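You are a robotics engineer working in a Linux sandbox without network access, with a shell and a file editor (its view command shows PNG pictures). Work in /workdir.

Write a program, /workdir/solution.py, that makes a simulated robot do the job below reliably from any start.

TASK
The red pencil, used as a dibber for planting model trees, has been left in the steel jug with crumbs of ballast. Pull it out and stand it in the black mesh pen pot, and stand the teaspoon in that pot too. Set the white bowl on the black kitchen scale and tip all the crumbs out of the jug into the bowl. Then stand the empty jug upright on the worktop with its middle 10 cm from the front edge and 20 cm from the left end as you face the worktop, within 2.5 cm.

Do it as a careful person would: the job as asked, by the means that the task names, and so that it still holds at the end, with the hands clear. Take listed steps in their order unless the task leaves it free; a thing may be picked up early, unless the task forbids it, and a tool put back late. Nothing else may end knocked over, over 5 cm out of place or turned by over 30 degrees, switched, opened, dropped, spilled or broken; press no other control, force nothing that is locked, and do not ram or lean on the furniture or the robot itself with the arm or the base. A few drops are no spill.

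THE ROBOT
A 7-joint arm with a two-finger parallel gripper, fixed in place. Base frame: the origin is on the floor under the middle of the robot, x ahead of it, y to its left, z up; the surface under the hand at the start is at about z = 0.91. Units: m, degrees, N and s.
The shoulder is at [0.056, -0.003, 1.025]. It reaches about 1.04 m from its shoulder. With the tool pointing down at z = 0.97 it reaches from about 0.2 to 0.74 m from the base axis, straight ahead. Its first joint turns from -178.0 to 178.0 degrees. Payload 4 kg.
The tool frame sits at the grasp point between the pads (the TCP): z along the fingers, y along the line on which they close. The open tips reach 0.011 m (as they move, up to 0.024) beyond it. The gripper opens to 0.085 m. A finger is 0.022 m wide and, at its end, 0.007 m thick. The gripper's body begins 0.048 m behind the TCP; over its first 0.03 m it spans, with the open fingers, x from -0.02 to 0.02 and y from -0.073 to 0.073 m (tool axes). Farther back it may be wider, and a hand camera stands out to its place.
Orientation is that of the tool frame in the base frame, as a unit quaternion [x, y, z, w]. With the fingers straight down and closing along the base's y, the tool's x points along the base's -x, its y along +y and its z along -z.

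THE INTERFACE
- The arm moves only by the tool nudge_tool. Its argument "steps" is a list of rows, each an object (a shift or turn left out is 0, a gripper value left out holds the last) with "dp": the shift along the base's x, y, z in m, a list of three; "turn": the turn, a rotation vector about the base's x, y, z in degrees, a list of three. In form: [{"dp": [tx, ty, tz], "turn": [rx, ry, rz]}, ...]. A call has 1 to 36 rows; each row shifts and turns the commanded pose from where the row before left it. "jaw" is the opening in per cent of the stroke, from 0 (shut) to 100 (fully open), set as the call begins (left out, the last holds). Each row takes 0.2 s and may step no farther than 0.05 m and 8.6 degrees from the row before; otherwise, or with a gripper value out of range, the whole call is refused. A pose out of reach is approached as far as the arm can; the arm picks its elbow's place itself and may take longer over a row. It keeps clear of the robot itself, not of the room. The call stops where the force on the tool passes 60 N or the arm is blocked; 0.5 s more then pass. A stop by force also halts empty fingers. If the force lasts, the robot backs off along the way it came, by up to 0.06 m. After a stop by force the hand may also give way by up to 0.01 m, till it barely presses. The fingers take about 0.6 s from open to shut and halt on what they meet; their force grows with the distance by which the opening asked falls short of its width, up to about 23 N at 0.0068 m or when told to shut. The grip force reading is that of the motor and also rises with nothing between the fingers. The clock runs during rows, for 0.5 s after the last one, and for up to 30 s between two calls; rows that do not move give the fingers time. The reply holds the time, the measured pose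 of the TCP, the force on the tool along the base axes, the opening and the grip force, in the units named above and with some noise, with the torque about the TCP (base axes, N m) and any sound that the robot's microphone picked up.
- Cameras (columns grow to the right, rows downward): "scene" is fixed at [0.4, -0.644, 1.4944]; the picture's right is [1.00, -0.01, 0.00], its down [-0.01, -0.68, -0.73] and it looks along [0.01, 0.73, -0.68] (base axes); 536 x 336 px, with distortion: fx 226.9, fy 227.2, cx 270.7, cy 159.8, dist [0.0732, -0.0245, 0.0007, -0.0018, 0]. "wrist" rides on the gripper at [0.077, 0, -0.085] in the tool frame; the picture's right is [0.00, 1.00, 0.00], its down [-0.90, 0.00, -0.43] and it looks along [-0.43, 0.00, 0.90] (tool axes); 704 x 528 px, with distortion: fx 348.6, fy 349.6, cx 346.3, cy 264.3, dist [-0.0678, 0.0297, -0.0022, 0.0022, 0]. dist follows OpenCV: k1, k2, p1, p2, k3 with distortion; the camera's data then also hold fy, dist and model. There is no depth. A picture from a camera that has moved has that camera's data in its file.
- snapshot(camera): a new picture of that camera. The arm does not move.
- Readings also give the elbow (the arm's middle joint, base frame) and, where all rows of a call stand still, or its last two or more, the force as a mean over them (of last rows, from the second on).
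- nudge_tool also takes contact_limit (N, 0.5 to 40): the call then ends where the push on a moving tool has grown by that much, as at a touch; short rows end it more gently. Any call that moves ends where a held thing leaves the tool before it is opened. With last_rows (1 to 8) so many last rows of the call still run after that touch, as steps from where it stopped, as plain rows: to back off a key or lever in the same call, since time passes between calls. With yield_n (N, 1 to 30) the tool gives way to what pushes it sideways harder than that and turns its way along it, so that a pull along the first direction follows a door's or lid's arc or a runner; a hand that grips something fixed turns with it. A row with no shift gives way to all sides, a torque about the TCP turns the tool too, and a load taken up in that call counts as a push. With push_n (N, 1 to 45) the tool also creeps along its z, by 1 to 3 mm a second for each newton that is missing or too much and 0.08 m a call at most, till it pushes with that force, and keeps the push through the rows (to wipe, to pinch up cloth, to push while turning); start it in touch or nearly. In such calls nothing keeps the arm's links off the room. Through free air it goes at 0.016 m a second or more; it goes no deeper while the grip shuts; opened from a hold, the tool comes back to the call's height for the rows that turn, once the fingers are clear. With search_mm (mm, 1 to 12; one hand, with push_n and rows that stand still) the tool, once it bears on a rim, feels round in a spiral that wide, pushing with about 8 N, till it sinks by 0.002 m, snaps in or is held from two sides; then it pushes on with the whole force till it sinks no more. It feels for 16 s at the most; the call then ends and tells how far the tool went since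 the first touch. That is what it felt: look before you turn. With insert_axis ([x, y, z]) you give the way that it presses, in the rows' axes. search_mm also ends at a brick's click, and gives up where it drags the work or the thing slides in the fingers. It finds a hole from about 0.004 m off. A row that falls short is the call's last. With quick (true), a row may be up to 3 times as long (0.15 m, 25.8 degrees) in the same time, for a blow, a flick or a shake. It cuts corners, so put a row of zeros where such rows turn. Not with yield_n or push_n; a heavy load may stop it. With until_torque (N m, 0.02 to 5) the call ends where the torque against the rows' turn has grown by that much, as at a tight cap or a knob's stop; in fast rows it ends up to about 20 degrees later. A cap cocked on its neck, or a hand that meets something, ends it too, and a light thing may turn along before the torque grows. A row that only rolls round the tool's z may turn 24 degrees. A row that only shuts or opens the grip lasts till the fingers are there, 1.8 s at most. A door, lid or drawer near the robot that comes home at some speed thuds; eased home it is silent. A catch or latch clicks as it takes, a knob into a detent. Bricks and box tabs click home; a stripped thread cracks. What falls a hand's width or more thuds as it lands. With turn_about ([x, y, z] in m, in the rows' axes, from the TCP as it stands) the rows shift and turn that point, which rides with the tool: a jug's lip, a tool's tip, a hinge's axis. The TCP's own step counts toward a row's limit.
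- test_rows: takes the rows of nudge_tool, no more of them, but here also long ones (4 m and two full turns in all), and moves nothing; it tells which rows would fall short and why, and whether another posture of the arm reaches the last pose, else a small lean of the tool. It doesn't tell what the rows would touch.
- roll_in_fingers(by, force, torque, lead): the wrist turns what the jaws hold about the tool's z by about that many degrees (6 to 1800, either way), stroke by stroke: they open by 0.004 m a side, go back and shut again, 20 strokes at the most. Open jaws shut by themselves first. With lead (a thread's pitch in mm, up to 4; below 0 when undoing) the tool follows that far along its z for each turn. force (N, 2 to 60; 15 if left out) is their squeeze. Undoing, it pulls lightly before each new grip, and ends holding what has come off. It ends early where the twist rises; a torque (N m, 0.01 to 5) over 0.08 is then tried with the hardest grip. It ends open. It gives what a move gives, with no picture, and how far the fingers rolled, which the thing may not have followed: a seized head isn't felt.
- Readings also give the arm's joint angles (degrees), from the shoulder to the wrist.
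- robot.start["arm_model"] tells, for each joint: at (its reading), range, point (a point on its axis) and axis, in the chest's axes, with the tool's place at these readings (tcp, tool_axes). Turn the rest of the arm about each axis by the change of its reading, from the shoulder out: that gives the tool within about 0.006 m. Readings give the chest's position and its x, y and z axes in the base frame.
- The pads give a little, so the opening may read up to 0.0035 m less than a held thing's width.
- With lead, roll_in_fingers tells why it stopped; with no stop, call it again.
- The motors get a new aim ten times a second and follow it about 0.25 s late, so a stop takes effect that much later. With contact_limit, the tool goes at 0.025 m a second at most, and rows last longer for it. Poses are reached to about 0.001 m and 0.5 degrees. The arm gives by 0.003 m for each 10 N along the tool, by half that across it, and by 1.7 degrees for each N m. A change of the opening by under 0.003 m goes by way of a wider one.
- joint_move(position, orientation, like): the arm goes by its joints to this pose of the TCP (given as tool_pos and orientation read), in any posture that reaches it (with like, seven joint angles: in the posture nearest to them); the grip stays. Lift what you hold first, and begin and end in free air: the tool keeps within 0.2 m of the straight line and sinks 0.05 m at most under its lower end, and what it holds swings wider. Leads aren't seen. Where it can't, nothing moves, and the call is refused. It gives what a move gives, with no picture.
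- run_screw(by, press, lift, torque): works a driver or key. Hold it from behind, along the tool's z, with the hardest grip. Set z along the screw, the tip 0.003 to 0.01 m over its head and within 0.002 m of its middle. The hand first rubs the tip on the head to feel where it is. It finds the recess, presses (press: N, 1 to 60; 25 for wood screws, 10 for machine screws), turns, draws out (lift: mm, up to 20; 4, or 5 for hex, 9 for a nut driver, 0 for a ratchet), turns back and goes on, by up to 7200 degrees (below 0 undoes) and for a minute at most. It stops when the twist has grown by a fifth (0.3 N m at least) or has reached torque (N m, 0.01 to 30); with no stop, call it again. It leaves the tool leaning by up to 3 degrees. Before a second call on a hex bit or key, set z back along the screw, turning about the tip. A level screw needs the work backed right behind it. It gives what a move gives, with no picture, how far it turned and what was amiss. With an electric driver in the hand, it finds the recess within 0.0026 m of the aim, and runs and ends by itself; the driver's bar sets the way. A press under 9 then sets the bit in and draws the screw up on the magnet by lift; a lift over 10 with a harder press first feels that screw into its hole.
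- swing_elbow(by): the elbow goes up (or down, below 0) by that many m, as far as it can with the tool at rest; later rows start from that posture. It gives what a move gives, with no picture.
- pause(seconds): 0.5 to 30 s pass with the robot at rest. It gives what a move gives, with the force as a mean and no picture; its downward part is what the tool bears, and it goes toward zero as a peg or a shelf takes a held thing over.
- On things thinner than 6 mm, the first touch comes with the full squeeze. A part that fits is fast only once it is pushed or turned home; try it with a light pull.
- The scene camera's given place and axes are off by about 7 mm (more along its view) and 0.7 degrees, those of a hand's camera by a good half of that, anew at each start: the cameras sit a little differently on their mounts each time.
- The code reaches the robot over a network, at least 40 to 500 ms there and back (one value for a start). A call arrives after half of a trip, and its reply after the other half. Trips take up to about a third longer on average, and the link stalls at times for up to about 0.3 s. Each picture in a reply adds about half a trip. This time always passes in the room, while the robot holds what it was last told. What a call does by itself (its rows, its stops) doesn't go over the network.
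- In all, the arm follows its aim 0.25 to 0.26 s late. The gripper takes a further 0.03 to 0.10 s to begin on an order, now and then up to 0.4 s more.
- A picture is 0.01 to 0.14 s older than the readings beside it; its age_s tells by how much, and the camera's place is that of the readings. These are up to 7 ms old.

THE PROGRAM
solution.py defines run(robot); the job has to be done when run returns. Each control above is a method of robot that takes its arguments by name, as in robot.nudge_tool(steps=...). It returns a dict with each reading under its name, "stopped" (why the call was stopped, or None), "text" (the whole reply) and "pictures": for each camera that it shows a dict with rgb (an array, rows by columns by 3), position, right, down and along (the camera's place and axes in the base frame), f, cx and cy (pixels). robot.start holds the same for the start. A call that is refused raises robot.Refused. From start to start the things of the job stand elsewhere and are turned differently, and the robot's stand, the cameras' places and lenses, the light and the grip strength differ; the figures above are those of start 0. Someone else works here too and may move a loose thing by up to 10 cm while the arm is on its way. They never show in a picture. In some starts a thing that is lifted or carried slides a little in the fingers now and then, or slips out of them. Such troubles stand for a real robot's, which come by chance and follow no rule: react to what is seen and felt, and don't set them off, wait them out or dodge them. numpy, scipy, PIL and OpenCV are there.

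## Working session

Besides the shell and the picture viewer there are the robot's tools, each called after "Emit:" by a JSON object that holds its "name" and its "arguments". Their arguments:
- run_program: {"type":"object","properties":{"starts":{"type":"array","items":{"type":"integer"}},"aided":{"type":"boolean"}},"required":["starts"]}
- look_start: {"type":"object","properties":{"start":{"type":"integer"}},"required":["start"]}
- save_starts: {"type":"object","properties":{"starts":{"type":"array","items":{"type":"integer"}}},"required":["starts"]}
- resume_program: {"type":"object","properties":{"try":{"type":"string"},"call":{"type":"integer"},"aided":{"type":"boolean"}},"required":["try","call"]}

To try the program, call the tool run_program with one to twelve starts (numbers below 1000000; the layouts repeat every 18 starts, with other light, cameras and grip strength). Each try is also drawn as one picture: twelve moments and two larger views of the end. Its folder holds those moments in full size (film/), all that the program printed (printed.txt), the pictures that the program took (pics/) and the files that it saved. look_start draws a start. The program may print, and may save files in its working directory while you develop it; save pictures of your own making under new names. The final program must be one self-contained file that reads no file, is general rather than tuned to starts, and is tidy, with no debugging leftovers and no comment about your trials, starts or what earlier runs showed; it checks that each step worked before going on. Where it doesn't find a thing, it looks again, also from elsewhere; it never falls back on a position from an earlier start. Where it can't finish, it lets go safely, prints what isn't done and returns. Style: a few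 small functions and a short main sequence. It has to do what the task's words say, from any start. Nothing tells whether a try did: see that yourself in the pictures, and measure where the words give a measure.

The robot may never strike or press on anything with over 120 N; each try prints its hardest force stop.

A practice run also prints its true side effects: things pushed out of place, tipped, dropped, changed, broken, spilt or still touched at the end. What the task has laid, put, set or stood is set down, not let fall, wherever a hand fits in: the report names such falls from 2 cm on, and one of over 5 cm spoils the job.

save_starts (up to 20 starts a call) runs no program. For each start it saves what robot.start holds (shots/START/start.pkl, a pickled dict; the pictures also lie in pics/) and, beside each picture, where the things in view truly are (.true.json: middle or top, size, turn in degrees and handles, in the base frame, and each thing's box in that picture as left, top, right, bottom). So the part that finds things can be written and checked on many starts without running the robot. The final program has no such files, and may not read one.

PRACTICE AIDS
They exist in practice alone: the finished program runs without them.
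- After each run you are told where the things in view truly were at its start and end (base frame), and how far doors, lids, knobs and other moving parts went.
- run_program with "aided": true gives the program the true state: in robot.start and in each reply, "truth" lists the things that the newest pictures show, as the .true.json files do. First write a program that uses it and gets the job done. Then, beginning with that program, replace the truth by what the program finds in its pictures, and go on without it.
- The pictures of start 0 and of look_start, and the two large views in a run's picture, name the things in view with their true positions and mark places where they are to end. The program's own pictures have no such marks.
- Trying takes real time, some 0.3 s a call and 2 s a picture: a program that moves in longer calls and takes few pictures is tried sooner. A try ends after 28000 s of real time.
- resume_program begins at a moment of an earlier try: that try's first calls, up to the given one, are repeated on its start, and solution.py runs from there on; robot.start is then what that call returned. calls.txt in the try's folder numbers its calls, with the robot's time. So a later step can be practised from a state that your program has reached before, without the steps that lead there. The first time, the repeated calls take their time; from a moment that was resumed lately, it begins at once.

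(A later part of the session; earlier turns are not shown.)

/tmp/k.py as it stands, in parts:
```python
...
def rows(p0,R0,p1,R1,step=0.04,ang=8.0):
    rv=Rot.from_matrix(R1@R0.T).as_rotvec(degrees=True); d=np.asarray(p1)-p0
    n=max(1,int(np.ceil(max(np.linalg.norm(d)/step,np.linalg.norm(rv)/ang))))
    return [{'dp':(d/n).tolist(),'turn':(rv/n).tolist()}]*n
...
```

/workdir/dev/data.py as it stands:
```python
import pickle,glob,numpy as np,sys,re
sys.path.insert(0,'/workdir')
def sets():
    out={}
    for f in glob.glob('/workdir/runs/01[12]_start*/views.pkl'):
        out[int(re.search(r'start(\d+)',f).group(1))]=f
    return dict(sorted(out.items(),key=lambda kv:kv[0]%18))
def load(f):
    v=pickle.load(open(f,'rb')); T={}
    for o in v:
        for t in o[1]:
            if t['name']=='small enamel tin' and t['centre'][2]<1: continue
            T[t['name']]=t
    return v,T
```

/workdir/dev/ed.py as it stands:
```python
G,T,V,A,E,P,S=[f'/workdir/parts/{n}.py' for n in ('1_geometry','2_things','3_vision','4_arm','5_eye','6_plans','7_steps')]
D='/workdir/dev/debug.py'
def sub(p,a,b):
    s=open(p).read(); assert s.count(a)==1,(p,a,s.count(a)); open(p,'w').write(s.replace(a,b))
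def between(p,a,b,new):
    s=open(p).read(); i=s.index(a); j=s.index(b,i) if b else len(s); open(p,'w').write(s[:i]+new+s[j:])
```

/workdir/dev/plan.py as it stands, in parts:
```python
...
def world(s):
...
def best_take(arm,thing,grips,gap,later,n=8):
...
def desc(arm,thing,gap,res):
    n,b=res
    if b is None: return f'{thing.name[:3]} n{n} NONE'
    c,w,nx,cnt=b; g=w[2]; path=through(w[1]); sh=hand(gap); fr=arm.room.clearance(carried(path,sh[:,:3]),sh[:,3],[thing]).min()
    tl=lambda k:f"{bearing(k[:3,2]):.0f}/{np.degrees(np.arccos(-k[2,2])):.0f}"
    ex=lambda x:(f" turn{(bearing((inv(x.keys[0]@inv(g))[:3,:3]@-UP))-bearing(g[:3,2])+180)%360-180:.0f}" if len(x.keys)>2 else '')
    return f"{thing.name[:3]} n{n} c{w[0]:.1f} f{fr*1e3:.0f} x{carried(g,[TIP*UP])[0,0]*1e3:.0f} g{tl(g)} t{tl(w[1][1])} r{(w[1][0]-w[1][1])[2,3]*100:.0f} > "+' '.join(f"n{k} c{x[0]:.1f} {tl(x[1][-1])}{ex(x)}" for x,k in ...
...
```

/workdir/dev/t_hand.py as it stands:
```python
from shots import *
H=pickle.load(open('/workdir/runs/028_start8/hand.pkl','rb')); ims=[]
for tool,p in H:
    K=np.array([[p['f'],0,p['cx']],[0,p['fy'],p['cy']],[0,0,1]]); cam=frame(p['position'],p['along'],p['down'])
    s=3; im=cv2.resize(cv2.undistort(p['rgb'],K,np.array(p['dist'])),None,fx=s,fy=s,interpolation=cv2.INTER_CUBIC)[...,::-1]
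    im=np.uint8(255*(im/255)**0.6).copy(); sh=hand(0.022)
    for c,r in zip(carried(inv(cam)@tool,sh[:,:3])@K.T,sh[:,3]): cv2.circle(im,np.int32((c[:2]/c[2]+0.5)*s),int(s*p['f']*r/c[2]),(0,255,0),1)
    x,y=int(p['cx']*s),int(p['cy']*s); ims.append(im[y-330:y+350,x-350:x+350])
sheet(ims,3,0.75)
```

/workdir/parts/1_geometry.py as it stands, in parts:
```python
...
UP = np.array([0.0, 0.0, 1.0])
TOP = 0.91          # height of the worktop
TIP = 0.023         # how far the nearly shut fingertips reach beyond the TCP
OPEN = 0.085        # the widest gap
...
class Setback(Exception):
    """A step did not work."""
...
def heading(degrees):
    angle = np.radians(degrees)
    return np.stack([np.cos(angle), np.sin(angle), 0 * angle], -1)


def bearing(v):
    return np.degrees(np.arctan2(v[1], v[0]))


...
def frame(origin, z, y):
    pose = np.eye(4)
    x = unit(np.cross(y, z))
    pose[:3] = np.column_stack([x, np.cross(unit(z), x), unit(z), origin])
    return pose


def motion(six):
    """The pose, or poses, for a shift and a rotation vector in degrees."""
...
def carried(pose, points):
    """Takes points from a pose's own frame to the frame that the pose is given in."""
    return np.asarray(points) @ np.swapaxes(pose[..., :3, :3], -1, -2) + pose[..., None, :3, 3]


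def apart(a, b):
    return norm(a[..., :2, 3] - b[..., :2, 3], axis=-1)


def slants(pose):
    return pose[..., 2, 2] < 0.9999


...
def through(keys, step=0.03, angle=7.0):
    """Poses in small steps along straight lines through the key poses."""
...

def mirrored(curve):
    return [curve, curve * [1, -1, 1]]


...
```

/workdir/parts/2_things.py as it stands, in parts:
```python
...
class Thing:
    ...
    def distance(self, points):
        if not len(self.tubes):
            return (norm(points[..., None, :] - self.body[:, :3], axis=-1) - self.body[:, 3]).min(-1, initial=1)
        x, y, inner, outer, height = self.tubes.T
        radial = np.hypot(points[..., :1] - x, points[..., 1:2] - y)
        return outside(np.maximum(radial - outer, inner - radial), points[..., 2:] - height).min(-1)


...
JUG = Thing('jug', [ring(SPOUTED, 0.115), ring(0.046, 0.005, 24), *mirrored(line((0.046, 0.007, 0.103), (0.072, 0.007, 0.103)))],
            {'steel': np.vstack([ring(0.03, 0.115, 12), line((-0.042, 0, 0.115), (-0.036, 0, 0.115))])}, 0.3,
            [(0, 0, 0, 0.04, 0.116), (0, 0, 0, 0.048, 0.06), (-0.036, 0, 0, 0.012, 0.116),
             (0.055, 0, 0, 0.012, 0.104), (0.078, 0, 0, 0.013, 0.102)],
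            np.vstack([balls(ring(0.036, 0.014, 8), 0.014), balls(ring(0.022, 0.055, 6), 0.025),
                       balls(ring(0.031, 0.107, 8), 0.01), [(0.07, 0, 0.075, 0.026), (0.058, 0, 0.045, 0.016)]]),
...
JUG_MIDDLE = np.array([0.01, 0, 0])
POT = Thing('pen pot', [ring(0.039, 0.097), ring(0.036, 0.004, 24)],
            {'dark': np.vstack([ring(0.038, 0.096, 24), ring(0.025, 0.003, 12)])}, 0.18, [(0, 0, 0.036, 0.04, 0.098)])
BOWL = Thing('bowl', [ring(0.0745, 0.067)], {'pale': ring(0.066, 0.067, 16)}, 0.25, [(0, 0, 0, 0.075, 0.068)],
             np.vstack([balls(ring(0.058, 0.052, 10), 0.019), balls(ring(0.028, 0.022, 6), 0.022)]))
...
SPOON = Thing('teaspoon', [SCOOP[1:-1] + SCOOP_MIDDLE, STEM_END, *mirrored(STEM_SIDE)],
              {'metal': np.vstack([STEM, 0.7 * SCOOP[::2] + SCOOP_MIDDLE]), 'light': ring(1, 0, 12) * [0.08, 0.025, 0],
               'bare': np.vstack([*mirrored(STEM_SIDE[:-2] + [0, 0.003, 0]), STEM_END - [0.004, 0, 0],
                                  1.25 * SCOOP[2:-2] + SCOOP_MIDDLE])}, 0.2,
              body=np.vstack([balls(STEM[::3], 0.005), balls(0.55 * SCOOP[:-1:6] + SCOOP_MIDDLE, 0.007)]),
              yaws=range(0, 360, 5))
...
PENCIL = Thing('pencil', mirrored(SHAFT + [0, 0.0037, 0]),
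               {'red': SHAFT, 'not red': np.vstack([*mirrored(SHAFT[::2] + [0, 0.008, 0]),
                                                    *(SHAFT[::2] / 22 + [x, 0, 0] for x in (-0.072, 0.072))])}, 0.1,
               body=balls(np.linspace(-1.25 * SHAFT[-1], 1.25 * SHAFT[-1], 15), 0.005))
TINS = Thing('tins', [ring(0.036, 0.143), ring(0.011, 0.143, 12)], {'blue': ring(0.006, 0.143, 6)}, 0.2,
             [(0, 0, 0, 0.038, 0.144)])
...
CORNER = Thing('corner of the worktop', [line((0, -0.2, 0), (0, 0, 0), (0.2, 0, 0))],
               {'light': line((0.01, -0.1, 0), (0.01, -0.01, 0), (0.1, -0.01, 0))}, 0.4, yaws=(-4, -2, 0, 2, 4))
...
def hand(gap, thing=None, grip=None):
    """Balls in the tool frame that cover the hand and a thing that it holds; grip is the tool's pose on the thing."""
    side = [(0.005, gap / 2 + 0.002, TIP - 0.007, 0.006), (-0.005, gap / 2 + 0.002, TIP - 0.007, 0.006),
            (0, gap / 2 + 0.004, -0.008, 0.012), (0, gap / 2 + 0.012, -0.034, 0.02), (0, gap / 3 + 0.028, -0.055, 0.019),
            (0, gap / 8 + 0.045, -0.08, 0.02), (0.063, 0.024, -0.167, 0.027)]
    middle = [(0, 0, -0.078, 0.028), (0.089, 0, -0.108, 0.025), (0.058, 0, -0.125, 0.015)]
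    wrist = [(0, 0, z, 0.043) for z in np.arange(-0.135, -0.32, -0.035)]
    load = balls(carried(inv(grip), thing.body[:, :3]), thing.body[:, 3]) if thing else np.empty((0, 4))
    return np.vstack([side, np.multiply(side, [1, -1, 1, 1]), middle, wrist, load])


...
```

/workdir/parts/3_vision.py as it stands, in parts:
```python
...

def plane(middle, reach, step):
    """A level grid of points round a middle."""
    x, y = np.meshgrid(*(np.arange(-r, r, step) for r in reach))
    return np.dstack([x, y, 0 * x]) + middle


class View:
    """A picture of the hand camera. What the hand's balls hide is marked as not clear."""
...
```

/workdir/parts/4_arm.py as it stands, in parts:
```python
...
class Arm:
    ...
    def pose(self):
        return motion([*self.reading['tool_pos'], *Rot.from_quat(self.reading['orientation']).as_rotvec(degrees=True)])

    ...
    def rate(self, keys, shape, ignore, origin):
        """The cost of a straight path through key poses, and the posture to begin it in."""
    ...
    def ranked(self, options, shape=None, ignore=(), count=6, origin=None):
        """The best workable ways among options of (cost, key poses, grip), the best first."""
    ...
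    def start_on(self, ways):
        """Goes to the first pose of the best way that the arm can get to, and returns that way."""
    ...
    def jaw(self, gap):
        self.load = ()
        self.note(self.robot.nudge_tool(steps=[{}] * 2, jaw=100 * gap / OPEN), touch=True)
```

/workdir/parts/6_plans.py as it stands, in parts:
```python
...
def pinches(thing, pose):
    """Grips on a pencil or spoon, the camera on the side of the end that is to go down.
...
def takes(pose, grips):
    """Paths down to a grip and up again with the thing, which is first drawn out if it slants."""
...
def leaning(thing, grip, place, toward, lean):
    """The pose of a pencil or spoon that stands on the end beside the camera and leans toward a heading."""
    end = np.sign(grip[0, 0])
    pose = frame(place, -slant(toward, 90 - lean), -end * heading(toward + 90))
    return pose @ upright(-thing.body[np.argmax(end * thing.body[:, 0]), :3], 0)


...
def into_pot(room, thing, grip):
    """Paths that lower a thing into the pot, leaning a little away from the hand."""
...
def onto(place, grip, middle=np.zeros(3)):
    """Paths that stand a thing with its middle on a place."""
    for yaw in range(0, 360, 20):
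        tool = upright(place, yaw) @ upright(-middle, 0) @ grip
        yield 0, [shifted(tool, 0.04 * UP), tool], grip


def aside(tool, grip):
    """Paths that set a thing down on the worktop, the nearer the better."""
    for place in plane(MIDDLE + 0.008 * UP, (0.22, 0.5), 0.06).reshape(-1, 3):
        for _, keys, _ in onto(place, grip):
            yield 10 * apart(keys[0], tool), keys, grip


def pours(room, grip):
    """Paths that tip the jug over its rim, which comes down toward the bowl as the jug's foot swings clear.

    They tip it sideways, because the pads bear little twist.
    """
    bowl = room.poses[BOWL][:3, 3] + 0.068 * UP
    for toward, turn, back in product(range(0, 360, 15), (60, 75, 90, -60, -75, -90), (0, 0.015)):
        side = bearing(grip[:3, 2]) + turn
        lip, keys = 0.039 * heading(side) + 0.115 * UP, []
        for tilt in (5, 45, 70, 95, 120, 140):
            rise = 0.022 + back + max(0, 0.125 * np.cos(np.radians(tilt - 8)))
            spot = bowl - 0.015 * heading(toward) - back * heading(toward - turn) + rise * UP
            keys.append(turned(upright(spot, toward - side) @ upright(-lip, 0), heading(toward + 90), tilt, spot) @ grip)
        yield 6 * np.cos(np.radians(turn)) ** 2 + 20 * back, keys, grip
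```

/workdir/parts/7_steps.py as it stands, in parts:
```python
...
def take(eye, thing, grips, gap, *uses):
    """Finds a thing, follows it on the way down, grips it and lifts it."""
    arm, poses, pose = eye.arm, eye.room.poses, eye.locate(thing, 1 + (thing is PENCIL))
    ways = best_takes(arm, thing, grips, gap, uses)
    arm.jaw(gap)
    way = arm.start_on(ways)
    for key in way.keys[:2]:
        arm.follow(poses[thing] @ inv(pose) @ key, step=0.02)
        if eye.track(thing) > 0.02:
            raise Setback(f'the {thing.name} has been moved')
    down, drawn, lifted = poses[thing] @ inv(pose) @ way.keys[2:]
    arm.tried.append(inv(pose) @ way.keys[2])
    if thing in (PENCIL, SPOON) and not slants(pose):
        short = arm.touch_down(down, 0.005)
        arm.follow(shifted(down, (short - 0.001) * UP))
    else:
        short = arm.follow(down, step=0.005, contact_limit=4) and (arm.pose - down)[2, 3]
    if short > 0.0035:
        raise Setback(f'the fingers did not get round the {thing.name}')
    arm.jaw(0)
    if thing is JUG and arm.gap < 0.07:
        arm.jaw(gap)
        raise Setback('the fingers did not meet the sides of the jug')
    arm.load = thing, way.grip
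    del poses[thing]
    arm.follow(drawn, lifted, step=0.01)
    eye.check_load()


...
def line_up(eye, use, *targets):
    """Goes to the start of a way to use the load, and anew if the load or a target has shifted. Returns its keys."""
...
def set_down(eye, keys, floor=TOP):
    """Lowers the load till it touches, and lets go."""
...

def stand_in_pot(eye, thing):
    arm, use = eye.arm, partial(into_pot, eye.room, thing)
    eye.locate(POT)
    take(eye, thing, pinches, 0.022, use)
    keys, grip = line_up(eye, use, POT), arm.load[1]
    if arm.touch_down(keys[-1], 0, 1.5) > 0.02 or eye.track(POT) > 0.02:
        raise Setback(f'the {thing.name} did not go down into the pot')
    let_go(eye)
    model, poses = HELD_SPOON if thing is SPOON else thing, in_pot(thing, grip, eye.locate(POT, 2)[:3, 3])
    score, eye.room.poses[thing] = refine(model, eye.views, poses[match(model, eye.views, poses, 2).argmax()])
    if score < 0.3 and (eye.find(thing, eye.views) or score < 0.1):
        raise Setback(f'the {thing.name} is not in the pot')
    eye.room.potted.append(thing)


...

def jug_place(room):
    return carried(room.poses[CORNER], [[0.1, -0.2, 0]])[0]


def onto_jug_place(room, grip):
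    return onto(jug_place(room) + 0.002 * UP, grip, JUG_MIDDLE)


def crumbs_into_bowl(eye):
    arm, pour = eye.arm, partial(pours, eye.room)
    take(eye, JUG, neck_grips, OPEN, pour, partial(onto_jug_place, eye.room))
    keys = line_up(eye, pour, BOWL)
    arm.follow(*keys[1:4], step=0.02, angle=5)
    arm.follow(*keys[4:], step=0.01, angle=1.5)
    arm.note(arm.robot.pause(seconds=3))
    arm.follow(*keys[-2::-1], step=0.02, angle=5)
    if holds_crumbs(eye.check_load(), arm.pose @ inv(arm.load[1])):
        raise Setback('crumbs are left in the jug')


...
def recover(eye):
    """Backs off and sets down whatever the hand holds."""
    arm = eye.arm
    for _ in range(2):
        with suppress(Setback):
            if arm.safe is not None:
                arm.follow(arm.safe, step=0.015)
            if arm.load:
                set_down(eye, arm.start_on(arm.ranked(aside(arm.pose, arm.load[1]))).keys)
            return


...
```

View /tmp/a.png

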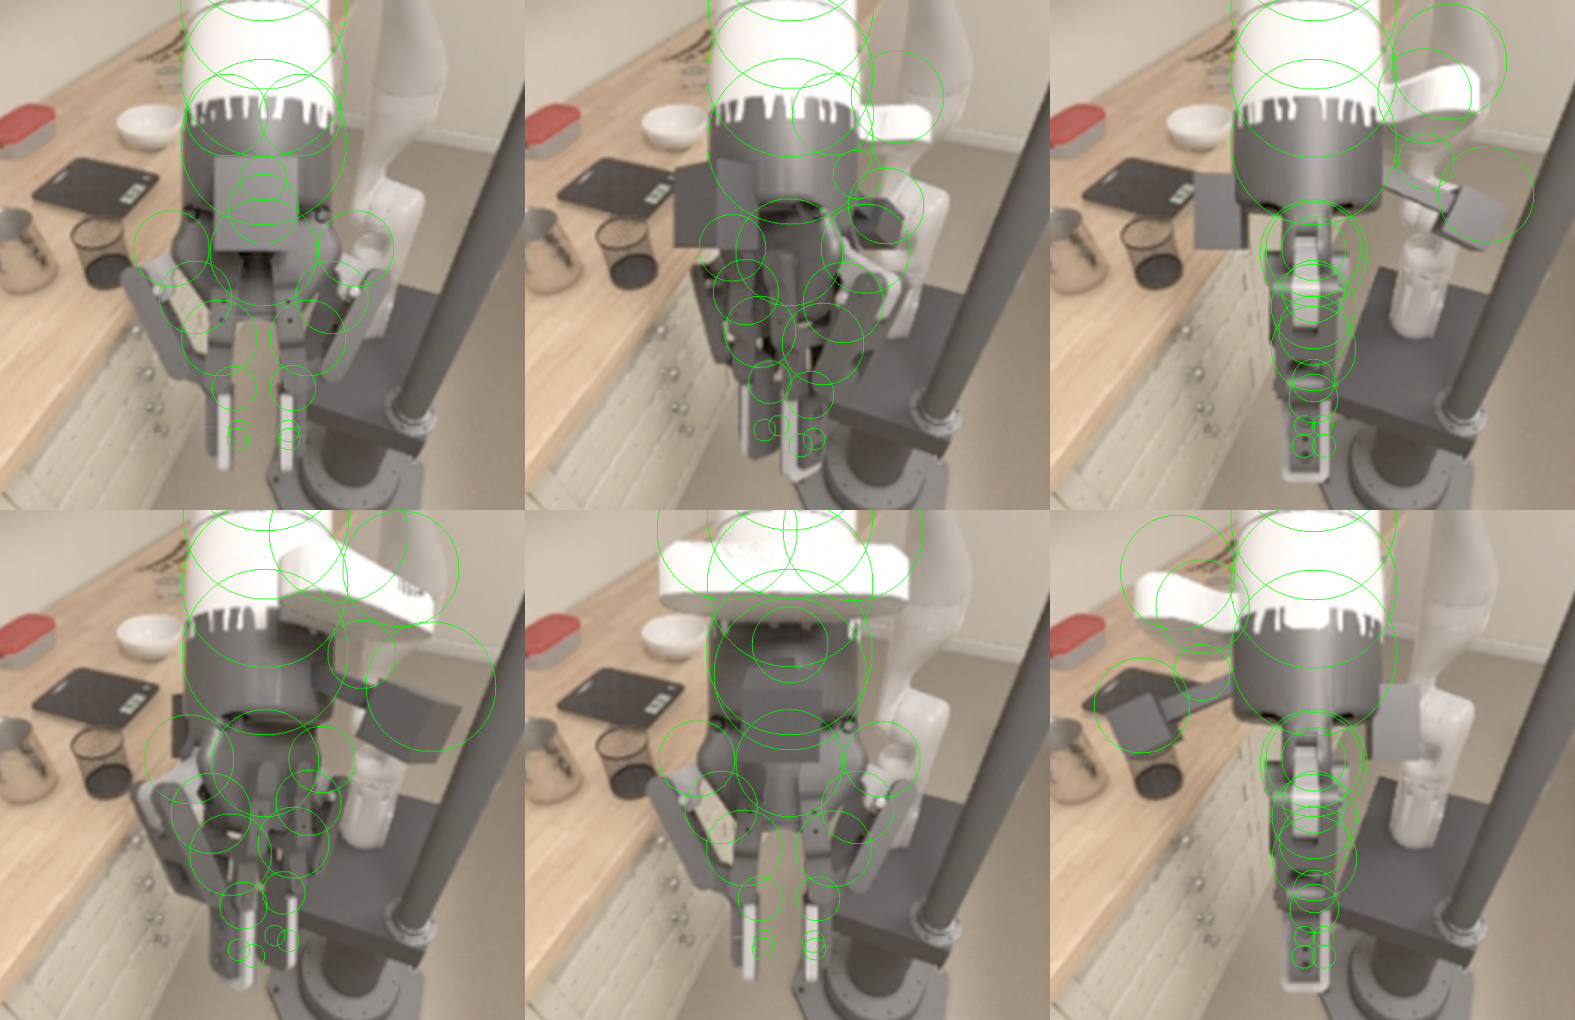

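```bash
cd /workdir/dev; python - <<'E'
from ed import *
between(T,"    side = [(0.005,","    wrist = ","""    side = [(0.005, gap / 2 + 0.002, TIP - 0.007, 0.006), (-0.005, gap / 2 + 0.002, TIP - 0.007, 0.006),
            (0, gap / 2 + 0.004, -0.008, 0.012), (0, gap / 2 + 0.012, -0.034, 0.02), (0, gap / 4 + 0.036, -0.058, 0.019),
            (0, gap / 8 + 0.025, -0.078, 0.02), (0.063, 0.024, -0.163, 0.025),
            (-0.049, 0.008, -0.094, 0.016), (-0.049, 0.008, -0.112, 0.016)]
    middle = [(0, 0, -0.078, 0.028), (0, 0, -0.115, 0.038), (0.085, 0, -0.102, 0.024), (0.058, 0, -0.122, 0.015)]
""")
sub('t_hand.py',"cam=frame(p['position'],p['along'],p['down'])","cam=frame(p['position'],p['along'],p['down'])@motion([0.0033,-0.0055,0.015,0,0,0])")
E
python t_hand.py
```

```text
(no output)
```

View /tmp/a.png

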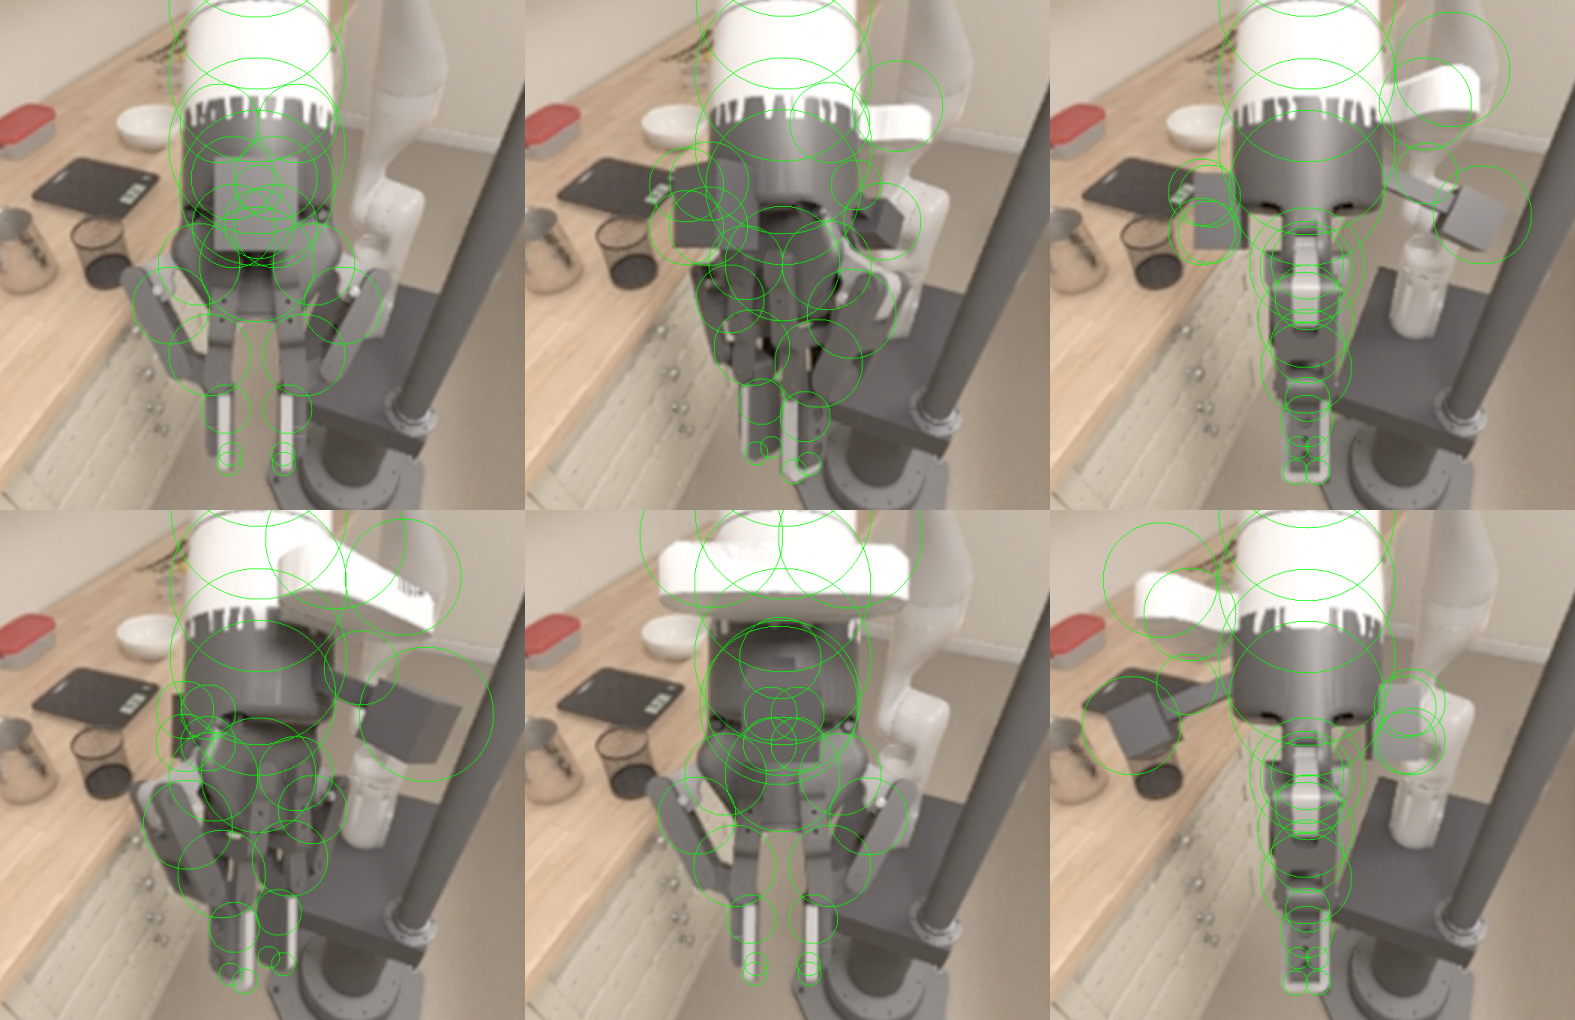

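```bash
cd /workdir/dev; python - <<'E'
from ed import *
sub(T,"(0, gap / 4 + 0.036, -0.058, 0.019)","(0, gap / 4 + 0.036, -0.062, 0.019)")
E
cat plan.py; nproc; time OMP_NUM_THREADS=1 python plan.py 8 3 15 2
```

```text
import sys,pickle,time; sys.path.insert(0,'/workdir')
for f in ('1_geometry','2_things','4_arm','6_plans'): exec(open(f'/workdir/parts/{f}.py').read())
from data import sets,load
np.set_printoptions(precision=0,suppress=True,linewidth=200)
class Fake: pass
def world(s):
    r=Fake(); r.start=pickle.load(open(f'/workdir/shots/{s}/start.pkl','rb'))
    T=load([f for k,f in sets().items() if k%18==s][0])[1]
    room=Room(np.array([-1,0,2.])); P=room.poses
    at=lambda n:np.array([*T[n]['centre'][:2],TOP])
    sc=at('kitchen scale'); P[SCALE]=upright(sc,0); P[CORNER]=upright(sc+[-0.219,0.55,0],0); P[BOX]=upright(sc+[0.27,-0.1,0],90); P[GLASS]=upright(sc+[0.087,-0.5,0],0)
    P[TINS]=upright(sc+[0.022,0.398,0],0); P[POT]=upright(at('pen pot'),0); P[BOWL]=upright(at('mixing bowl'),0)
    P[JUG]=upright(at('ballast jug')-0.021*heading(-40),-40); P[SPOON]=upright(at('teaspoon'),T['teaspoon']['yaw'])
    t=T['pencil']; sl=np.degrees(np.arcsin((t['foot_top_z'][1]-t['foot_top_z'][0]-0.006)/0.172)); P[PENCIL]=upright(t['centre'],t['yaw'])@motion([0,0,0,0,sl*(sl>3),0])@motion([0.005,0,0,0,0,0])
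    arm=Arm(r,room); arm.reading=dict(arm.reading,**{'joint angles':[0,15,0,80,0,70,0]})
    return arm,room
def best_take(arm,thing,grips,gap,later,n=8):
    pose=arm.room.poses[thing]
    ways=arm.ranked(takes(pose,grips(thing,pose)),hand(gap),[thing],30); out=[]; seen=[]
    for w in ways:
        if any(np.allclose(w.grip,g) for g in seen): continue
        seen.append(w.grip)
        nxt=[arm.ranked(f(w[2]),hand(g,thing,w[2]),[thing]+ig,1,w.posture) for f,g,ig in later]
        if all(nxt): out.append((w[0]+sum(x[0][0] for x in nxt),w,[x[0] for x in nxt],[len(x) for x in nxt]))
        if len(out)>=n: break
    return len(ways),min(out,key=lambda o:o[0]) if out else None
def desc(arm,thing,gap,res):
    n,b=res
    if b is None: return f'{thing.name[:3]} n{n} NONE'
    c,w,nx,cnt=b; g=w[2]; path=through(w[1]); sh=hand(gap); fr=arm.room.clearance(carried(path,sh[:,:3]),sh[:,3],[thing]).min()
    tl=lambda k:f"{bearing(k[:3,2]):.0f}/{np.degrees(np.arccos(-k[2,2])):.0f}"
    ex=lambda x:(f" turn{(bearing((inv(x.keys[0]@inv(g))[:3,:3]@-UP))-bearing(g[:3,2])+180)%360-180:.0f}" if len(x.keys)>2 else '')
    return f"{thing.name[:3]} n{n} c{w[0]:.1f} f{fr*1e3:.0f} x{carried(g,[TIP*UP])[0,0]*1e3:.0f} g{tl(g)} t{tl(w[1][1])} r{(w[1][0]-w[1][1])[2,3]*100:.0f} > "+' '.join(f"n{k} c{x[0]:.1f} {tl(x[1][-1])}{ex(x)}" for x,k in zip(nx,cnt))
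def one(s):
    arm,room=world(s); P=room.poses; o=[]; t=time.time()
    for th in (PENCIL,SPOON):
        res=best_take(arm,th,pinches,0.022,[(lambda g:into_pot(room,th,g),0.022,[])],4); o.append(desc(arm,th,0.022,res))
        if res[1]:
            w=res[1][2][0]; tw=bearing(w.keys[-1][:3,2]); P[th]=leaning(th,w.grip,P[POT][:3,3]-0.03*heading(tw)+0.008*UP,tw,34)
        else: del P[th]
    pan=carried(P[SCALE],[PAN])[0]
    res=best_take(arm,BOWL,rim_grips,0.035,[(lambda g:onto(pan,g),0.035,[SCALE])],3); o.append(desc(arm,BOWL,0.035,res)); P[BOWL]=upright(pan,0)
    goal=carried(P[CORNER],[[0.1,-0.2,0.002]])[0]
    res=best_take(arm,JUG,neck_grips,0.085,[(lambda g:pours(room,g),0.094,[]),(lambda g:onto(goal,g,np.array([0.01,0,0])),0.085,[])],4); o.append(desc(arm,JUG,0.085,res))
    return f'{s:2d} '+' | '.join(o[:2])+'\n     '+o[3]+(' BOWL NONE' if 'NONE' in o[2] else '')+f'  {time.time()-t:.0f}s'
if __name__=='__main__':
    from multiprocessing import Pool
    with Pool(2) as p: print('\n'.join(p.map(one,[int(a) for a in sys.argv[1:]] or range(18))))
2
 8 pen n0 NONE | tea n43 c0.9 f24 x-26 g0/35 t-22/35 r8 > n131 c1.9 -60/33
     jug n21 c1.0 f25 x-17 g145/66 t105/66 r8 > n36 c2.5 72/99 turn-75 n8 c0.7 125/66  8s
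 3 pen n54 c1.7 f9 x28 g180/25 t49/25 r8 > n23 c1.2 100/51 | tea n39 c1.8 f25 x6 g180/35 t4/38 r8 > n12 c4.3 100/50
     jug n35 c1.1 f27 x17 g36/66 t-4/66 r8 > n9 c2.9 33/99 turn75 n6 c0.6 -24/66  11s
15 pen n51 c1.7 f9 x28 g180/25 t49/25 r8 > n16 c1.0 -100/51 | tea n56 c2.1 f24 x-26 g0/45 t86/45 r3 > n20 c4.6 40/40
     jug n36 c0.9 f61 x19 g27/66 t-13/66 r8 > n11 c2.4 -72/99 turn75 n9 c0.7 -33/66  15s
 2 pen n32 c2.1 f6 x42 g180/15 t49/15 r8 > n27 c1.4 100/61 | tea n40 c1.1 f24 x-26 g0/45 t-103/45 r8 > n27 c4.1 40/40
     jug n16 c1.6 f9 x15 g45/66 t5/66 r8 > n4 c2.9 33/99 turn75 n6 c0.7 -15/66  10s
real	0m23.080s
user	0m42.895s
sys	0m0.132s
```

```bash
cd /workdir/dev; python - <<'E'
from ed import *
between(P,"def aside(","def pours(",'''def jug_place(room):
    return carried(room.poses[CORNER], [[0.1, -0.2, 0]])[0]


def onto_jug_place(room, grip):
    return onto(jug_place(room) + 0.002 * UP, grip, JUG_MIDDLE)


def aside(room, near, grip):
    """Paths that set a thing down on a free spot of the worktop, the nearer the better."""
    taken = np.array([jug_place(room), *(pose[:3, 3] for pose in room.poses.values())])
    for place in carried(room.poses[CORNER], plane([0.27, -0.6, 0.008], (0.18, 0.5), 0.06).reshape(-1, 3)):
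        cost = 4 * norm(place - near[:3, 3]) - 30 * norm(taken - place, axis=1).min(initial=0.22)
        yield from ((cost, keys, grip) for _, keys, _ in onto(place, grip))


''')
between(S,"def jug_place(","def crumbs_into_bowl","")
sub(S,"aside(arm.pose, arm.load[1])","aside(eye.room, arm.pose, arm.load[1])")
sub(S,"""    arm.jaw(gap)
    way = arm.start_on(ways)
""","""    if not ways and thing is not JUG and not slants(pose) and apart(poses[JUG], pose) < 0.2:
        jug_aside(eye)
        raise Setback(f'the jug was in the way of the {thing.name}')
    arm.jaw(gap)
    way = arm.start_on(ways)
""")
sub(S,"def stand_in_pot(",'''def jug_aside(eye):
    use = partial(aside, eye.room, eye.room.poses[JUG])
    take(eye, JUG, neck_grips, OPEN, use)
    set_down(eye, line_up(eye, use))


def stand_in_pot(''')
sub('plan.py',"        if res[1]:\n","""        if not res[1]:
            near=P[JUG]; r=best_take(arm,JUG,neck_grips,0.085,[(lambda g:aside(room,near,g),0.085,[])],4); g=r[1][1].grip; del P[JUG]
            w=arm.ranked(aside(room,near,g),hand(0.085,JUG,g))[0]; P[JUG]=w.keys[-1]@inv(g); P[JUG][2,3]=TOP
            res=best_take(arm,th,pinches,0.022,[(lambda g:into_pot(room,th,g),0.022,[])],4); o[-1]=f'ASIDE {desc(arm,JUG,0.085,r)} {P[JUG][:2,3]*1e3} '+desc(arm,th,0.022,res)
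        if res[1]:
""")
E
time OMP_NUM_THREADS=1 python plan.py
```

```text
multiprocessing.pool.RemoteTraceback: 
"""
Traceback (most recent call last):
  File "/workdir/dev/plan.py", line 39, in one
    near=P[JUG]; r=best_take(arm,JUG,neck_grips,0.085,[(lambda g:aside(room,near,g),0.085,[])],4); g=r[1][1].grip; del P[JUG]
                   ~~~~~~~~~^^^^^^^^^^^^^^^^^^^^^^^^^^^^^^^^^^^^^^^^^^^^^^^^^^^^^^^^^^^^^^^^^^^^^
  File "/workdir/dev/plan.py", line 23, in best_take
    nxt=[arm.ranked(f(w[2]),hand(g,thing,w[2]),[thing]+ig,1,w.posture) for f,g,ig in later]
         ~~~~~~~~~~^^^^^^^^^^^^^^^^^^^^^^^^^^^^^^^^^^^^^^^^^^^^^^^^^^^
  File "<string>", line 92, in ranked
  File "<string>", line 92, in aside
NameError: name 'plane' is not defined. Did you mean: 'slant'?
"""

The above exception was the direct cause of the following exception:

Traceback (most recent call last):
  File "/workdir/dev/plan.py", line 52, in <module>
    with Pool(2) as p: print('\n'.join(p.map(one,[int(a) for a in sys.argv[1:]] or range(18))))
                                       ~~~~~^^^^^^^^^^^^^^^^^^^^^^^^^^^^^^^^^^^^^^^^^^^^^^^^^
NameError: name 'plane' is not defined

real	1m27.796s
user	2m26.664s
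sys	0m0.199s
```

```bash
cd /workdir/dev; python - <<'E'
from ed import *
pl='''def plane(middle, reach, step):
    """A level grid of points round a middle."""
    x, y = np.meshgrid(*(np.arange(-r, r, step) for r in reach))
    return np.dstack([x, y, 0 * x]) + middle


'''
sub(V,pl,''); sub(G,'def mirrored(',pl+'def mirrored(')
E
time OMP_NUM_THREADS=1 python plan.py
```

```text
 0 pen n57 c0.8 f24 x55 g180/35 t49/35 r8 > n22 c1.2 -60/41 | tea n46 c0.8 f24 x-26 g0/35 t-18/35 r8 > n12 c4.6 -100/50
     jug n22 c0.7 f65 x19 g27/66 t-13/66 r8 > n14 c2.3 -57/99 turn75 n10 c0.6 -13/66  7s
 1 pen n69 c1.0 f20 x55 g180/25 t49/25 r8 > n32 c1.5 100/51 | tea n55 c1.2 f24 x-26 g0/45 t-85/45 r8 > n30 c4.2 40/40
     jug n20 c1.1 f24 x19 g27/66 t-13/66 r8 > n22 c2.8 57/99 turn-75 n4 c0.6 -33/66  8s
 2 pen n32 c2.1 f6 x42 g180/15 t49/15 r8 > n27 c1.4 100/61 | tea n40 c1.1 f24 x-26 g0/45 t-103/45 r8 > n27 c4.1 40/40
     jug n16 c1.6 f9 x15 g45/66 t5/66 r8 > n4 c2.9 33/99 turn75 n6 c0.7 -15/66  8s
 3 pen n54 c1.7 f9 x28 g180/25 t49/25 r8 > n23 c1.2 100/51 | tea n39 c1.8 f25 x6 g180/35 t4/38 r8 > n12 c4.3 100/50
     jug n35 c1.1 f27 x17 g36/66 t-4/66 r8 > n9 c2.9 33/99 turn75 n6 c0.6 -24/66  10s
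 4 pen n57 c0.8 f24 x55 g180/35 t49/35 r8 > n32 c1.5 100/41 | tea n52 c1.5 f24 x6 g180/45 t-43/45 r8 > n35 c4.3 0/40
     jug n20 c1.0 f34 x19 g27/66 t-13/66 r8 > n26 c2.9 57/99 turn-75 n8 c0.6 -13/66  14s
 5 pen n72 c0.8 f21 x55 g180/35 t49/35 r8 > n28 c1.5 100/41 | tea n13 c1.9 f25 x6 g180/35 t-100/38 r8 > n13 c4.1 100/50
     jug n22 c1.0 f44 x19 g27/66 t-13/66 r8 > n22 c2.5 -72/99 turn75 n7 c0.7 -33/66  9s
 6 pen n51 c2.0 f18 x-42 g0/15 t11/15 r8 > n28 c1.4 100/61 | tea n52 c0.9 f24 x6 g180/35 t26/35 r8 > n14 c5.7 100/45
     jug n24 c0.9 f40 x-17 g145/66 t105/66 r8 > n14 c2.6 87/99 turn-75 n8 c0.8 105/66  9s
 7 pen n58 c0.8 f24 x55 g180/35 t49/35 r8 > n31 c1.4 100/41 | tea n47 c1.5 f24 x-26 g0/45 t-32/45 r8 > n23 c4.2 -40/40
     jug n20 c1.2 f27 x17 g36/66 t-4/66 r8 > n17 c2.7 33/99 turn75 n9 c0.7 -24/66  8s
 8 ASIDE jug n21 c1.0 f25 x-17 g145/66 t105/66 r8 > n6 c-4.7 65/66 [819. 170.] pen n56 c0.7 f24 x55 g180/35 t49/35 r8 > n30 c1.4 100/41 | tea n43 c0.9 f24 x-26 g0/35 t-22/35 r8 > n24 c4.4 0/50
     jug n19 c0.8 f26 x-17 g145/66 t65/66 r8 > n36 c2.5 72/99 turn-75 n7 c1.1 -35/66  11s
 9 pen n46 c2.1 f16 x-42 g0/5 t28/20 r8 > n28 c1.5 120/71 | tea n7 c2.4 f24 x-26 g0/45 t16/45 r3 > n21 c4.3 -20/40
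     jug n30 c0.9 f37 x-17 g145/66 t105/66 r8 > n13 c2.6 87/99 turn-75 n8 c0.7 125/66  8s
10 pen n20 c2.3 f5 x-68 g0/35 t43/29 r8 > n30 c1.4 100/41 | tea n64 c1.2 f11 x-26 g0/35 t-100/35 r8 > n12 c5.0 60/50
     jug n24 c0.9 f59 x-17 g145/66 t105/66 r8 > n31 c2.5 57/99 turn-75 n9 c0.7 125/66  10s
11 pen n67 c0.9 f16 x55 g180/35 t49/35 r8 > n29 c1.4 -60/41 | tea n33 c1.0 f24 x6 g180/45 t-70/45 r8 > n40 c4.1 40/40
     jug n22 c0.9 f37 x19 g27/66 t-13/66 r8 > n17 c2.8 57/99 turn-75 n8 c0.6 -33/66  10s
12 pen n113 c1.9 f8 x28 g180/35 t74/54 r8 > n24 c1.2 -80/41 | ASIDE jug n30 c0.8 f78 x-17 g145/66 t105/66 r8 > n8 c-4.5 65/66 [719. 230.] tea n27 NONE
     jug n28 c0.8 f51 x15 g45/66 t-15/66 r8 > n8 c2.6 -72/99 turn75 n10 c0.6 -15/66  13s
13 pen n83 c1.2 f9 x55 g180/35 t49/35 r8 > n32 c1.5 -60/41 | tea n47 c1.0 f24 x-26 g0/45 t-120/45 r8 > n30 c4.0 80/40
     jug n22 c1.0 f26 x17 g36/66 t-4/66 r8 > n12 c2.7 33/99 turn75 n11 c0.7 -24/66  10s
14 pen n65 c1.4 f10 x42 g180/25 t49/25 r8 > n26 c1.4 -40/51 | tea n41 c1.0 f24 x6 g180/45 t-117/45 r8 > n39 c3.9 60/40
     jug n20 c0.9 f30 x17 g36/66 t-4/66 r8 > n15 c2.6 -33/99 turn-75 n9 c0.6 -24/66  12s
15 pen n51 c1.7 f9 x28 g180/25 t49/25 r8 > n16 c1.0 -100/51 | tea n56 c2.1 f24 x-26 g0/45 t86/45 r3 > n20 c4.6 40/40
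     jug n36 c0.9 f61 x19 g27/66 t-13/66 r8 > n11 c2.4 -72/99 turn75 n9 c0.7 -33/66  16s
16 pen n77 c0.9 f22 x55 g180/35 t49/35 r8 > n31 c1.4 100/41 | tea n55 c1.0 f24 x-26 g0/45 t-113/45 r8 > n21 c4.4 -40/40
     jug n27 c1.1 f25 x19 g27/66 t-13/66 r8 > n8 c2.9 87/99 turn-75 n5 c0.6 -13/66  11s
17 pen n62 c2.0 f14 x-42 g0/25 t-22/27 r8 > n24 c1.5 -60/51 | tea n47 c1.9 f25 x6 g180/35 t-105/38 r8 > n12 c4.4 -60/50
     jug n36 c0.9 f45 x-17 g145/66 t105/66 r8 > n18 c2.4 57/99 turn-75 n10 c0.7 105/66  13s
real	1m40.550s
user	3m4.397s
sys	0m0.220s
```

```bash
cd /workdir/dev; cat > t_sp4.py <<'E'
from plan import *
for s in map(int,sys.argv[1:]):
    arm,room=world(s); P=room.poses; th=PENCIL
    res=best_take(arm,th,pinches,0.022,[(lambda g:into_pot(room,th,g),0.022,[])],4)
    w=res[1][2][0]; tw=bearing(w.keys[-1][:3,2]); P[th]=leaning(th,w.grip,P[POT][:3,3]-0.03*heading(tw)+0.008*UP,tw,34)
    print(s,{t.name:(p[:2,3]*1e3).round().tolist() for t,p in P.items() if t in (POT,JUG,TINS,SPOON,BOWL)},'tw',tw)
    th=SPOON; pose=P[th]; seen=[]
    for w in arm.ranked(takes(pose,pinches(th,pose)),hand(0.022),[th],30):
        if any(np.allclose(w.grip,g) for g in seen): continue
        seen.append(w.grip); sh=hand(0.022,th,w.grip); rows=[]
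        for c,keys,g in into_pot(room,th,w.grip):
            cen=carried(through(keys),sh[:,:3]); d={t.name:(t.distance(carried(inv(p),cen))-sh[:,3]).min(0) for t,p in P.items() if t is not th}
            k=min(d,key=lambda k:d[k].min()); rows.append((c+0.006/max(d[k].min(),1e-5) if d[k].min()>0 else 1000-d[k].min(),c,d[k].min()*1e3,k,sh[d[k].argmin()]*1e3,bearing(keys[-1][:3,2]),arm.rate(keys,sh,[th],w.posture)[0]))
        rows.sort(key=lambda r:r[0]); g=w.grip
        print(f' c{w.cost:.1f} g{bearing(g[:3,2]):.0f}/{np.degrees(np.arccos(-g[2,2])):.0f}',*[f'| {r[0]:.1f} c{r[1]:.1f} f{r[2]:.1f} {r[3]} {r[4]} tw{r[5]:.0f} rate{r[6]:.1f}' for r in rows[:2]])
E
OMP_NUM_THREADS=1 python t_sp4.py 12 4
```

```text
12 {'tins': [570.0, 398.0], 'pen pot': [370.0, 28.0], 'bowl': [493.0, -427.0], 'jug': [607.0, 271.0], 'teaspoon': [477.0, -591.0]} tw -80.00000000000001
 c1.3 g180/15 | 1000.0 c1.6 f-1.4 pencil [40. -0. 32.  5.] tw20 rateinf | 1000.0 c1.0 f-1.4 pencil [40. -0. 32.  5.] tw180 rateinf
 c1.6 g180/25 | 3.4 c1.0 f2.5 pen pot [  0.  23. -34.  20.] tw-160 rateinf | 4.0 c1.6 f2.5 pen pot [  0.  23. -34.  20.] tw0 rateinf
 c2.1 g180/15 | 1000.0 c1.7 f-1.4 pencil [25. -0. 30.  5.] tw40 rateinf | 1000.0 c1.1 f-1.4 pencil [25. -0. 30.  5.] tw160 rateinf
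 c2.2 g180/25 | 4.8 c1.1 f1.6 pencil [ 0. 15. -8. 12.] tw180 rateinf | 5.4 c1.0 f1.4 pencil [ 5. 13. 16.  6.] tw-160 rateinf
 c2.8 g180/5 | 1000.0 c1.6 f-1.7 pen pot [  0.  23. -34.  20.] tw20 rateinf | 1000.0 c1.0 f-1.7 pen pot [  0. -23. -34.  20.] tw180 rateinf
4 {'tins': [620.0, 398.0], 'pen pot': [450.0, 168.0], 'bowl': [681.0, -213.0], 'jug': [716.0, 203.0], 'teaspoon': [437.0, -441.0]} tw 100.0
 c1.0 g180/25 | 3.3 c1.0 f2.5 pen pot [  0.  23. -34.  20.] tw180 rateinf | 4.1 c1.8 f2.5 pen pot [  0.  23. -34.  20.] tw20 rateinf
 c1.1 g180/35 | 2.7 c1.0 f3.5 pencil [  5. -13.  16.   6.] tw180 rateinf | 3.3 c1.0 f2.5 pencil [  0. -23. -34.  20.] tw-160 rateinf
 c1.1 g180/15 | 1000.0 c1.7 f-1.4 pencil [40. -0. 32.  5.] tw0 rateinf | 1000.0 c0.9 f-1.4 pencil [40. -0. 32.  5.] tw-160 rateinf
 c1.3 g180/5 | 1000.0 c1.7 f-4.7 pen pot [  0.  23. -34.  20.] tw0 rateinf | 1000.0 c1.7 f-4.7 pen pot [  0.  23. -34.  20.] tw20 rateinf
 c1.5 g180/45 | 2.6 c1.0 f3.7 pencil [  0. -23. -34.  20.] tw-160 rateinf | 2.6 c1.0 f3.6 pencil [  5. -13.  16.   6.] tw-180 rateinf
 c1.7 g-0/5 | 1000.0 c1.7 f-10.3 pen pot [  0.  23. -34.  20.] tw-0 rateinf | 1000.0 c1.7 f-10.3 pen pot [  0.  23. -34.  20.] tw20 rateinf
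 c1.9 g180/35 | 2.3 c1.0 f4.5 pencil [  0. -15.  -8.  12.] tw-160 rateinf | 3.1 c1.8 f4.5 pencil [ 0. 15. -8. 12.] tw0 rateinf
 c2.0 g180/25 | 4.7 c1.0 f1.6 pencil [  0. -15.  -8.  12.] tw-160 rateinf | 5.4 c1.0 f1.4 pencil [  5. -13.  16.   6.] tw180 rateinf
 c2.0 g-180/5 | 1000.0 c1.7 f-4.3 pen pot [  0.  23. -34.  20.] tw-0 rateinf | 1000.0 c0.9 f-4.3 pen pot [  0.  23. -34.  20.] tw-160 rateinf
 c2.1 g180/15 | 1000.0 c0.9 f-1.4 pencil [25. -0. 30.  5.] tw-140 rateinf | 1000.0 c1.6 f-1.4 pencil [25. -0. 30.  5.] tw-20 rateinf
 c2.3 g180/45 | 2.1 c1.0 f5.5 pencil [  0. -23. -34.  20.] tw-160 rateinf | 2.7 c0.5 f2.8 pencil [  0. -23. -34.  20.] tw-160 rateinf
 c2.3 g0/5 | 1000.0 c1.5 f-1.7 pencil [74.  7. 22.  7.] tw60 rateinf | 1000.0 c1.0 f-1.7 pencil [74. -7. 22.  7.] tw140 rateinf
```

```bash
cd /workdir; cat dev/e4.py | head -60; grep -n "inpot\|go #" runs/026_start12/log.txt | sed -n 8,30p
```

```text
def run(robot):
    arm=Arm(robot,Room(robot.start['pictures']['scene']['position']))
    def truth():
        r=robot.snapshot(camera='scene'); t=[a for a in r['truth'] if a['name']=='pencil']
        if not t: r=robot.snapshot(camera='wrist'); t=[a for a in r['truth'] if a['name']=='pencil']
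        return t[0]
    def raw(**k): arm.reading=robot.nudge_tool(**k); return arm.reading
    arm.jaw(0.022); first=True
    for tilt,dz,jaw in product((35,15,0),(0.0005,-0.0015),(0,0.005)):
        t=truth(); yaw=t['yaw'] if np.cos(np.radians(t['yaw']))>0 else t['yaw']+180
        pose=upright([*t['centre'][:2],TOP],yaw); grip=frame([-0.05,0,0],slant(0,tilt+1e-3),[0,-1,0]); grip=shifted(grip,0.011*abs(grip[2,0])*UP-0.023*grip[:3,2]); down=pose@grip
        if first: arm.start_on(arm.ranked([(0,[shifted(down,0.2*UP),shifted(down,0.03*UP)],None)],hand(0.022)[12:])); first=False
        arm.follow(shifted(down,0.02*UP)); s=arm.touch_down(down,0.004); arm.follow(shifted(down,(s+dz)*UP)); z0=arm.pose[2,3]
        raw(steps=[{}]*4,jaw=jaw/0.00085); o=f"tilt {tilt} dz {dz*1e3} jaw {jaw*1e3:.0f} s {s*1e3:.1f}: {arm.gap*1e3:.1f} gf {arm.reading['gripper_force']:.0f} Fz {arm.reading['ft_force'][2]:.0f}"
        raw(steps=[{'dp':[0,0,0.008]}]*4); o+=f' lift {arm.gap*1e3:.1f}'
        arm.reading=robot.pause(seconds=12); t=truth(); o+=f" later {arm.gap*1e3:.1f} z {(t['centre'][2]-TOP-0.004-arm.pose[2,3]+z0)*1e3:.0f} span {(t['foot_top_z'][1]-t['foot_top_z'][0])*1e3:.0f}"
        print(o); raw(steps=[{'dp':[0,0,(z0+0.002-arm.pose[2,3])/3]}]*3); arm.jaw(0.022); arm.follow(shifted(arm.pose,0.03*UP))
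21: go #32 t84 n10 c0.1 [515 339 1235] -0/16 [43 33 1.2 27 10 108 -38]
24: go #38 t100 n4 c3.0 [561 270 1173] 74/52 [2.9 18 -2.1 84 -53 66 105]
29: go #51 t122 n83 c3.0 [344 77 1167] -60/41 [47 0.3 -7.1 98 37 99 66]
38: go #65 t147 n15 c-1.3 [368 -23 1179] 90/16 [-1.5 1.2 18 83 -15 101 108]
39: go #70 t158 n10 c-0.4 [353 66 1179] -69/15 [27 -1.8 -0.8 86 15 97 110]
41: inpot 0.64 err[2.7 -6.2 7.1] yaw -68/-67 slope 63 tilt 63/55 z[0.913, 1.059]
42: go #74 t165 n15 c-1.3 [366 -20 1179] 90/16 [3.6 0.9 23 84 -15 101 107]
44: go #78 t174 n6 c-1.4 [445 -556 1090] -45/16 [-56 42 1.8 38 -4.6 84 12]
47: go #82 t194 n4 c6.0 [460 -561 1062] -56/38 [-54 28 0.7 78 1.7 36 -28]
54: go #99 t223 n69 c7.2 [343 103 1130] -60/50 [60 7.8 -2.3 103 42 99 53]
62: go #112 t247 n15 c-1.2 [367 -24 1178] 90/16 [-13 1.6 7.0 83 -15 101 107]
63: go #116 t253 n10 c-0.4 [353 66 1180] -68/15 [10 -1.5 -17 85 15 97 110]
65: inpot 0.44 err[0.2 0.7 0.0] yaw -102/-103 slope 56 tilt 56/55 z[0.913, 1.035]
66: go #120 t261 n8 c-1.5 [509 -33 1097] 44/16 [-14 12 -0.1 86 -14 74 61]
68: go #123 t267 n9 c-1.5 [445 -424 1148] 1/16 [-54 30 0.8 49 -13 92 54]
71: go #127 t274 n4 c3.0 [479 -349 1089] -79/22 [-30 21 1.4 76 17 68 37]
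76: go #140 t293 n82 c5.0 [501 23 1025] -21/22 [10 7.2 -0.6 107 16 48 50]
83: go #151 t310 n8 c-1.4 [517 3.9 1166] 0/15 [3.3 8.4 3.6 77 -0.6 79 0.0]
85: go #155 t317 n10 c-1.0 [533 221 1178] 36/30 [22 7.7 1.4 82 -9.0 62 28]
88: go #160 t332 n4 c3.9 [614 247 1130] 104/66 [-16 52 -36 51 -38 89 96]
93: go #173 t354 n24 c5.2 [475 -127 1148] 47/65 [-98 30 -62 99 -42 68 100]
99: go #186 t391 n30 c1.7 [420 354 1054] 105/66 [9.0 30 -2.1 102 -68 76 130]
104: go #195 t408 n9 c-1.3 [418 305 1196] 91/16 [32 16 0.8 63 -14 93 57]
```

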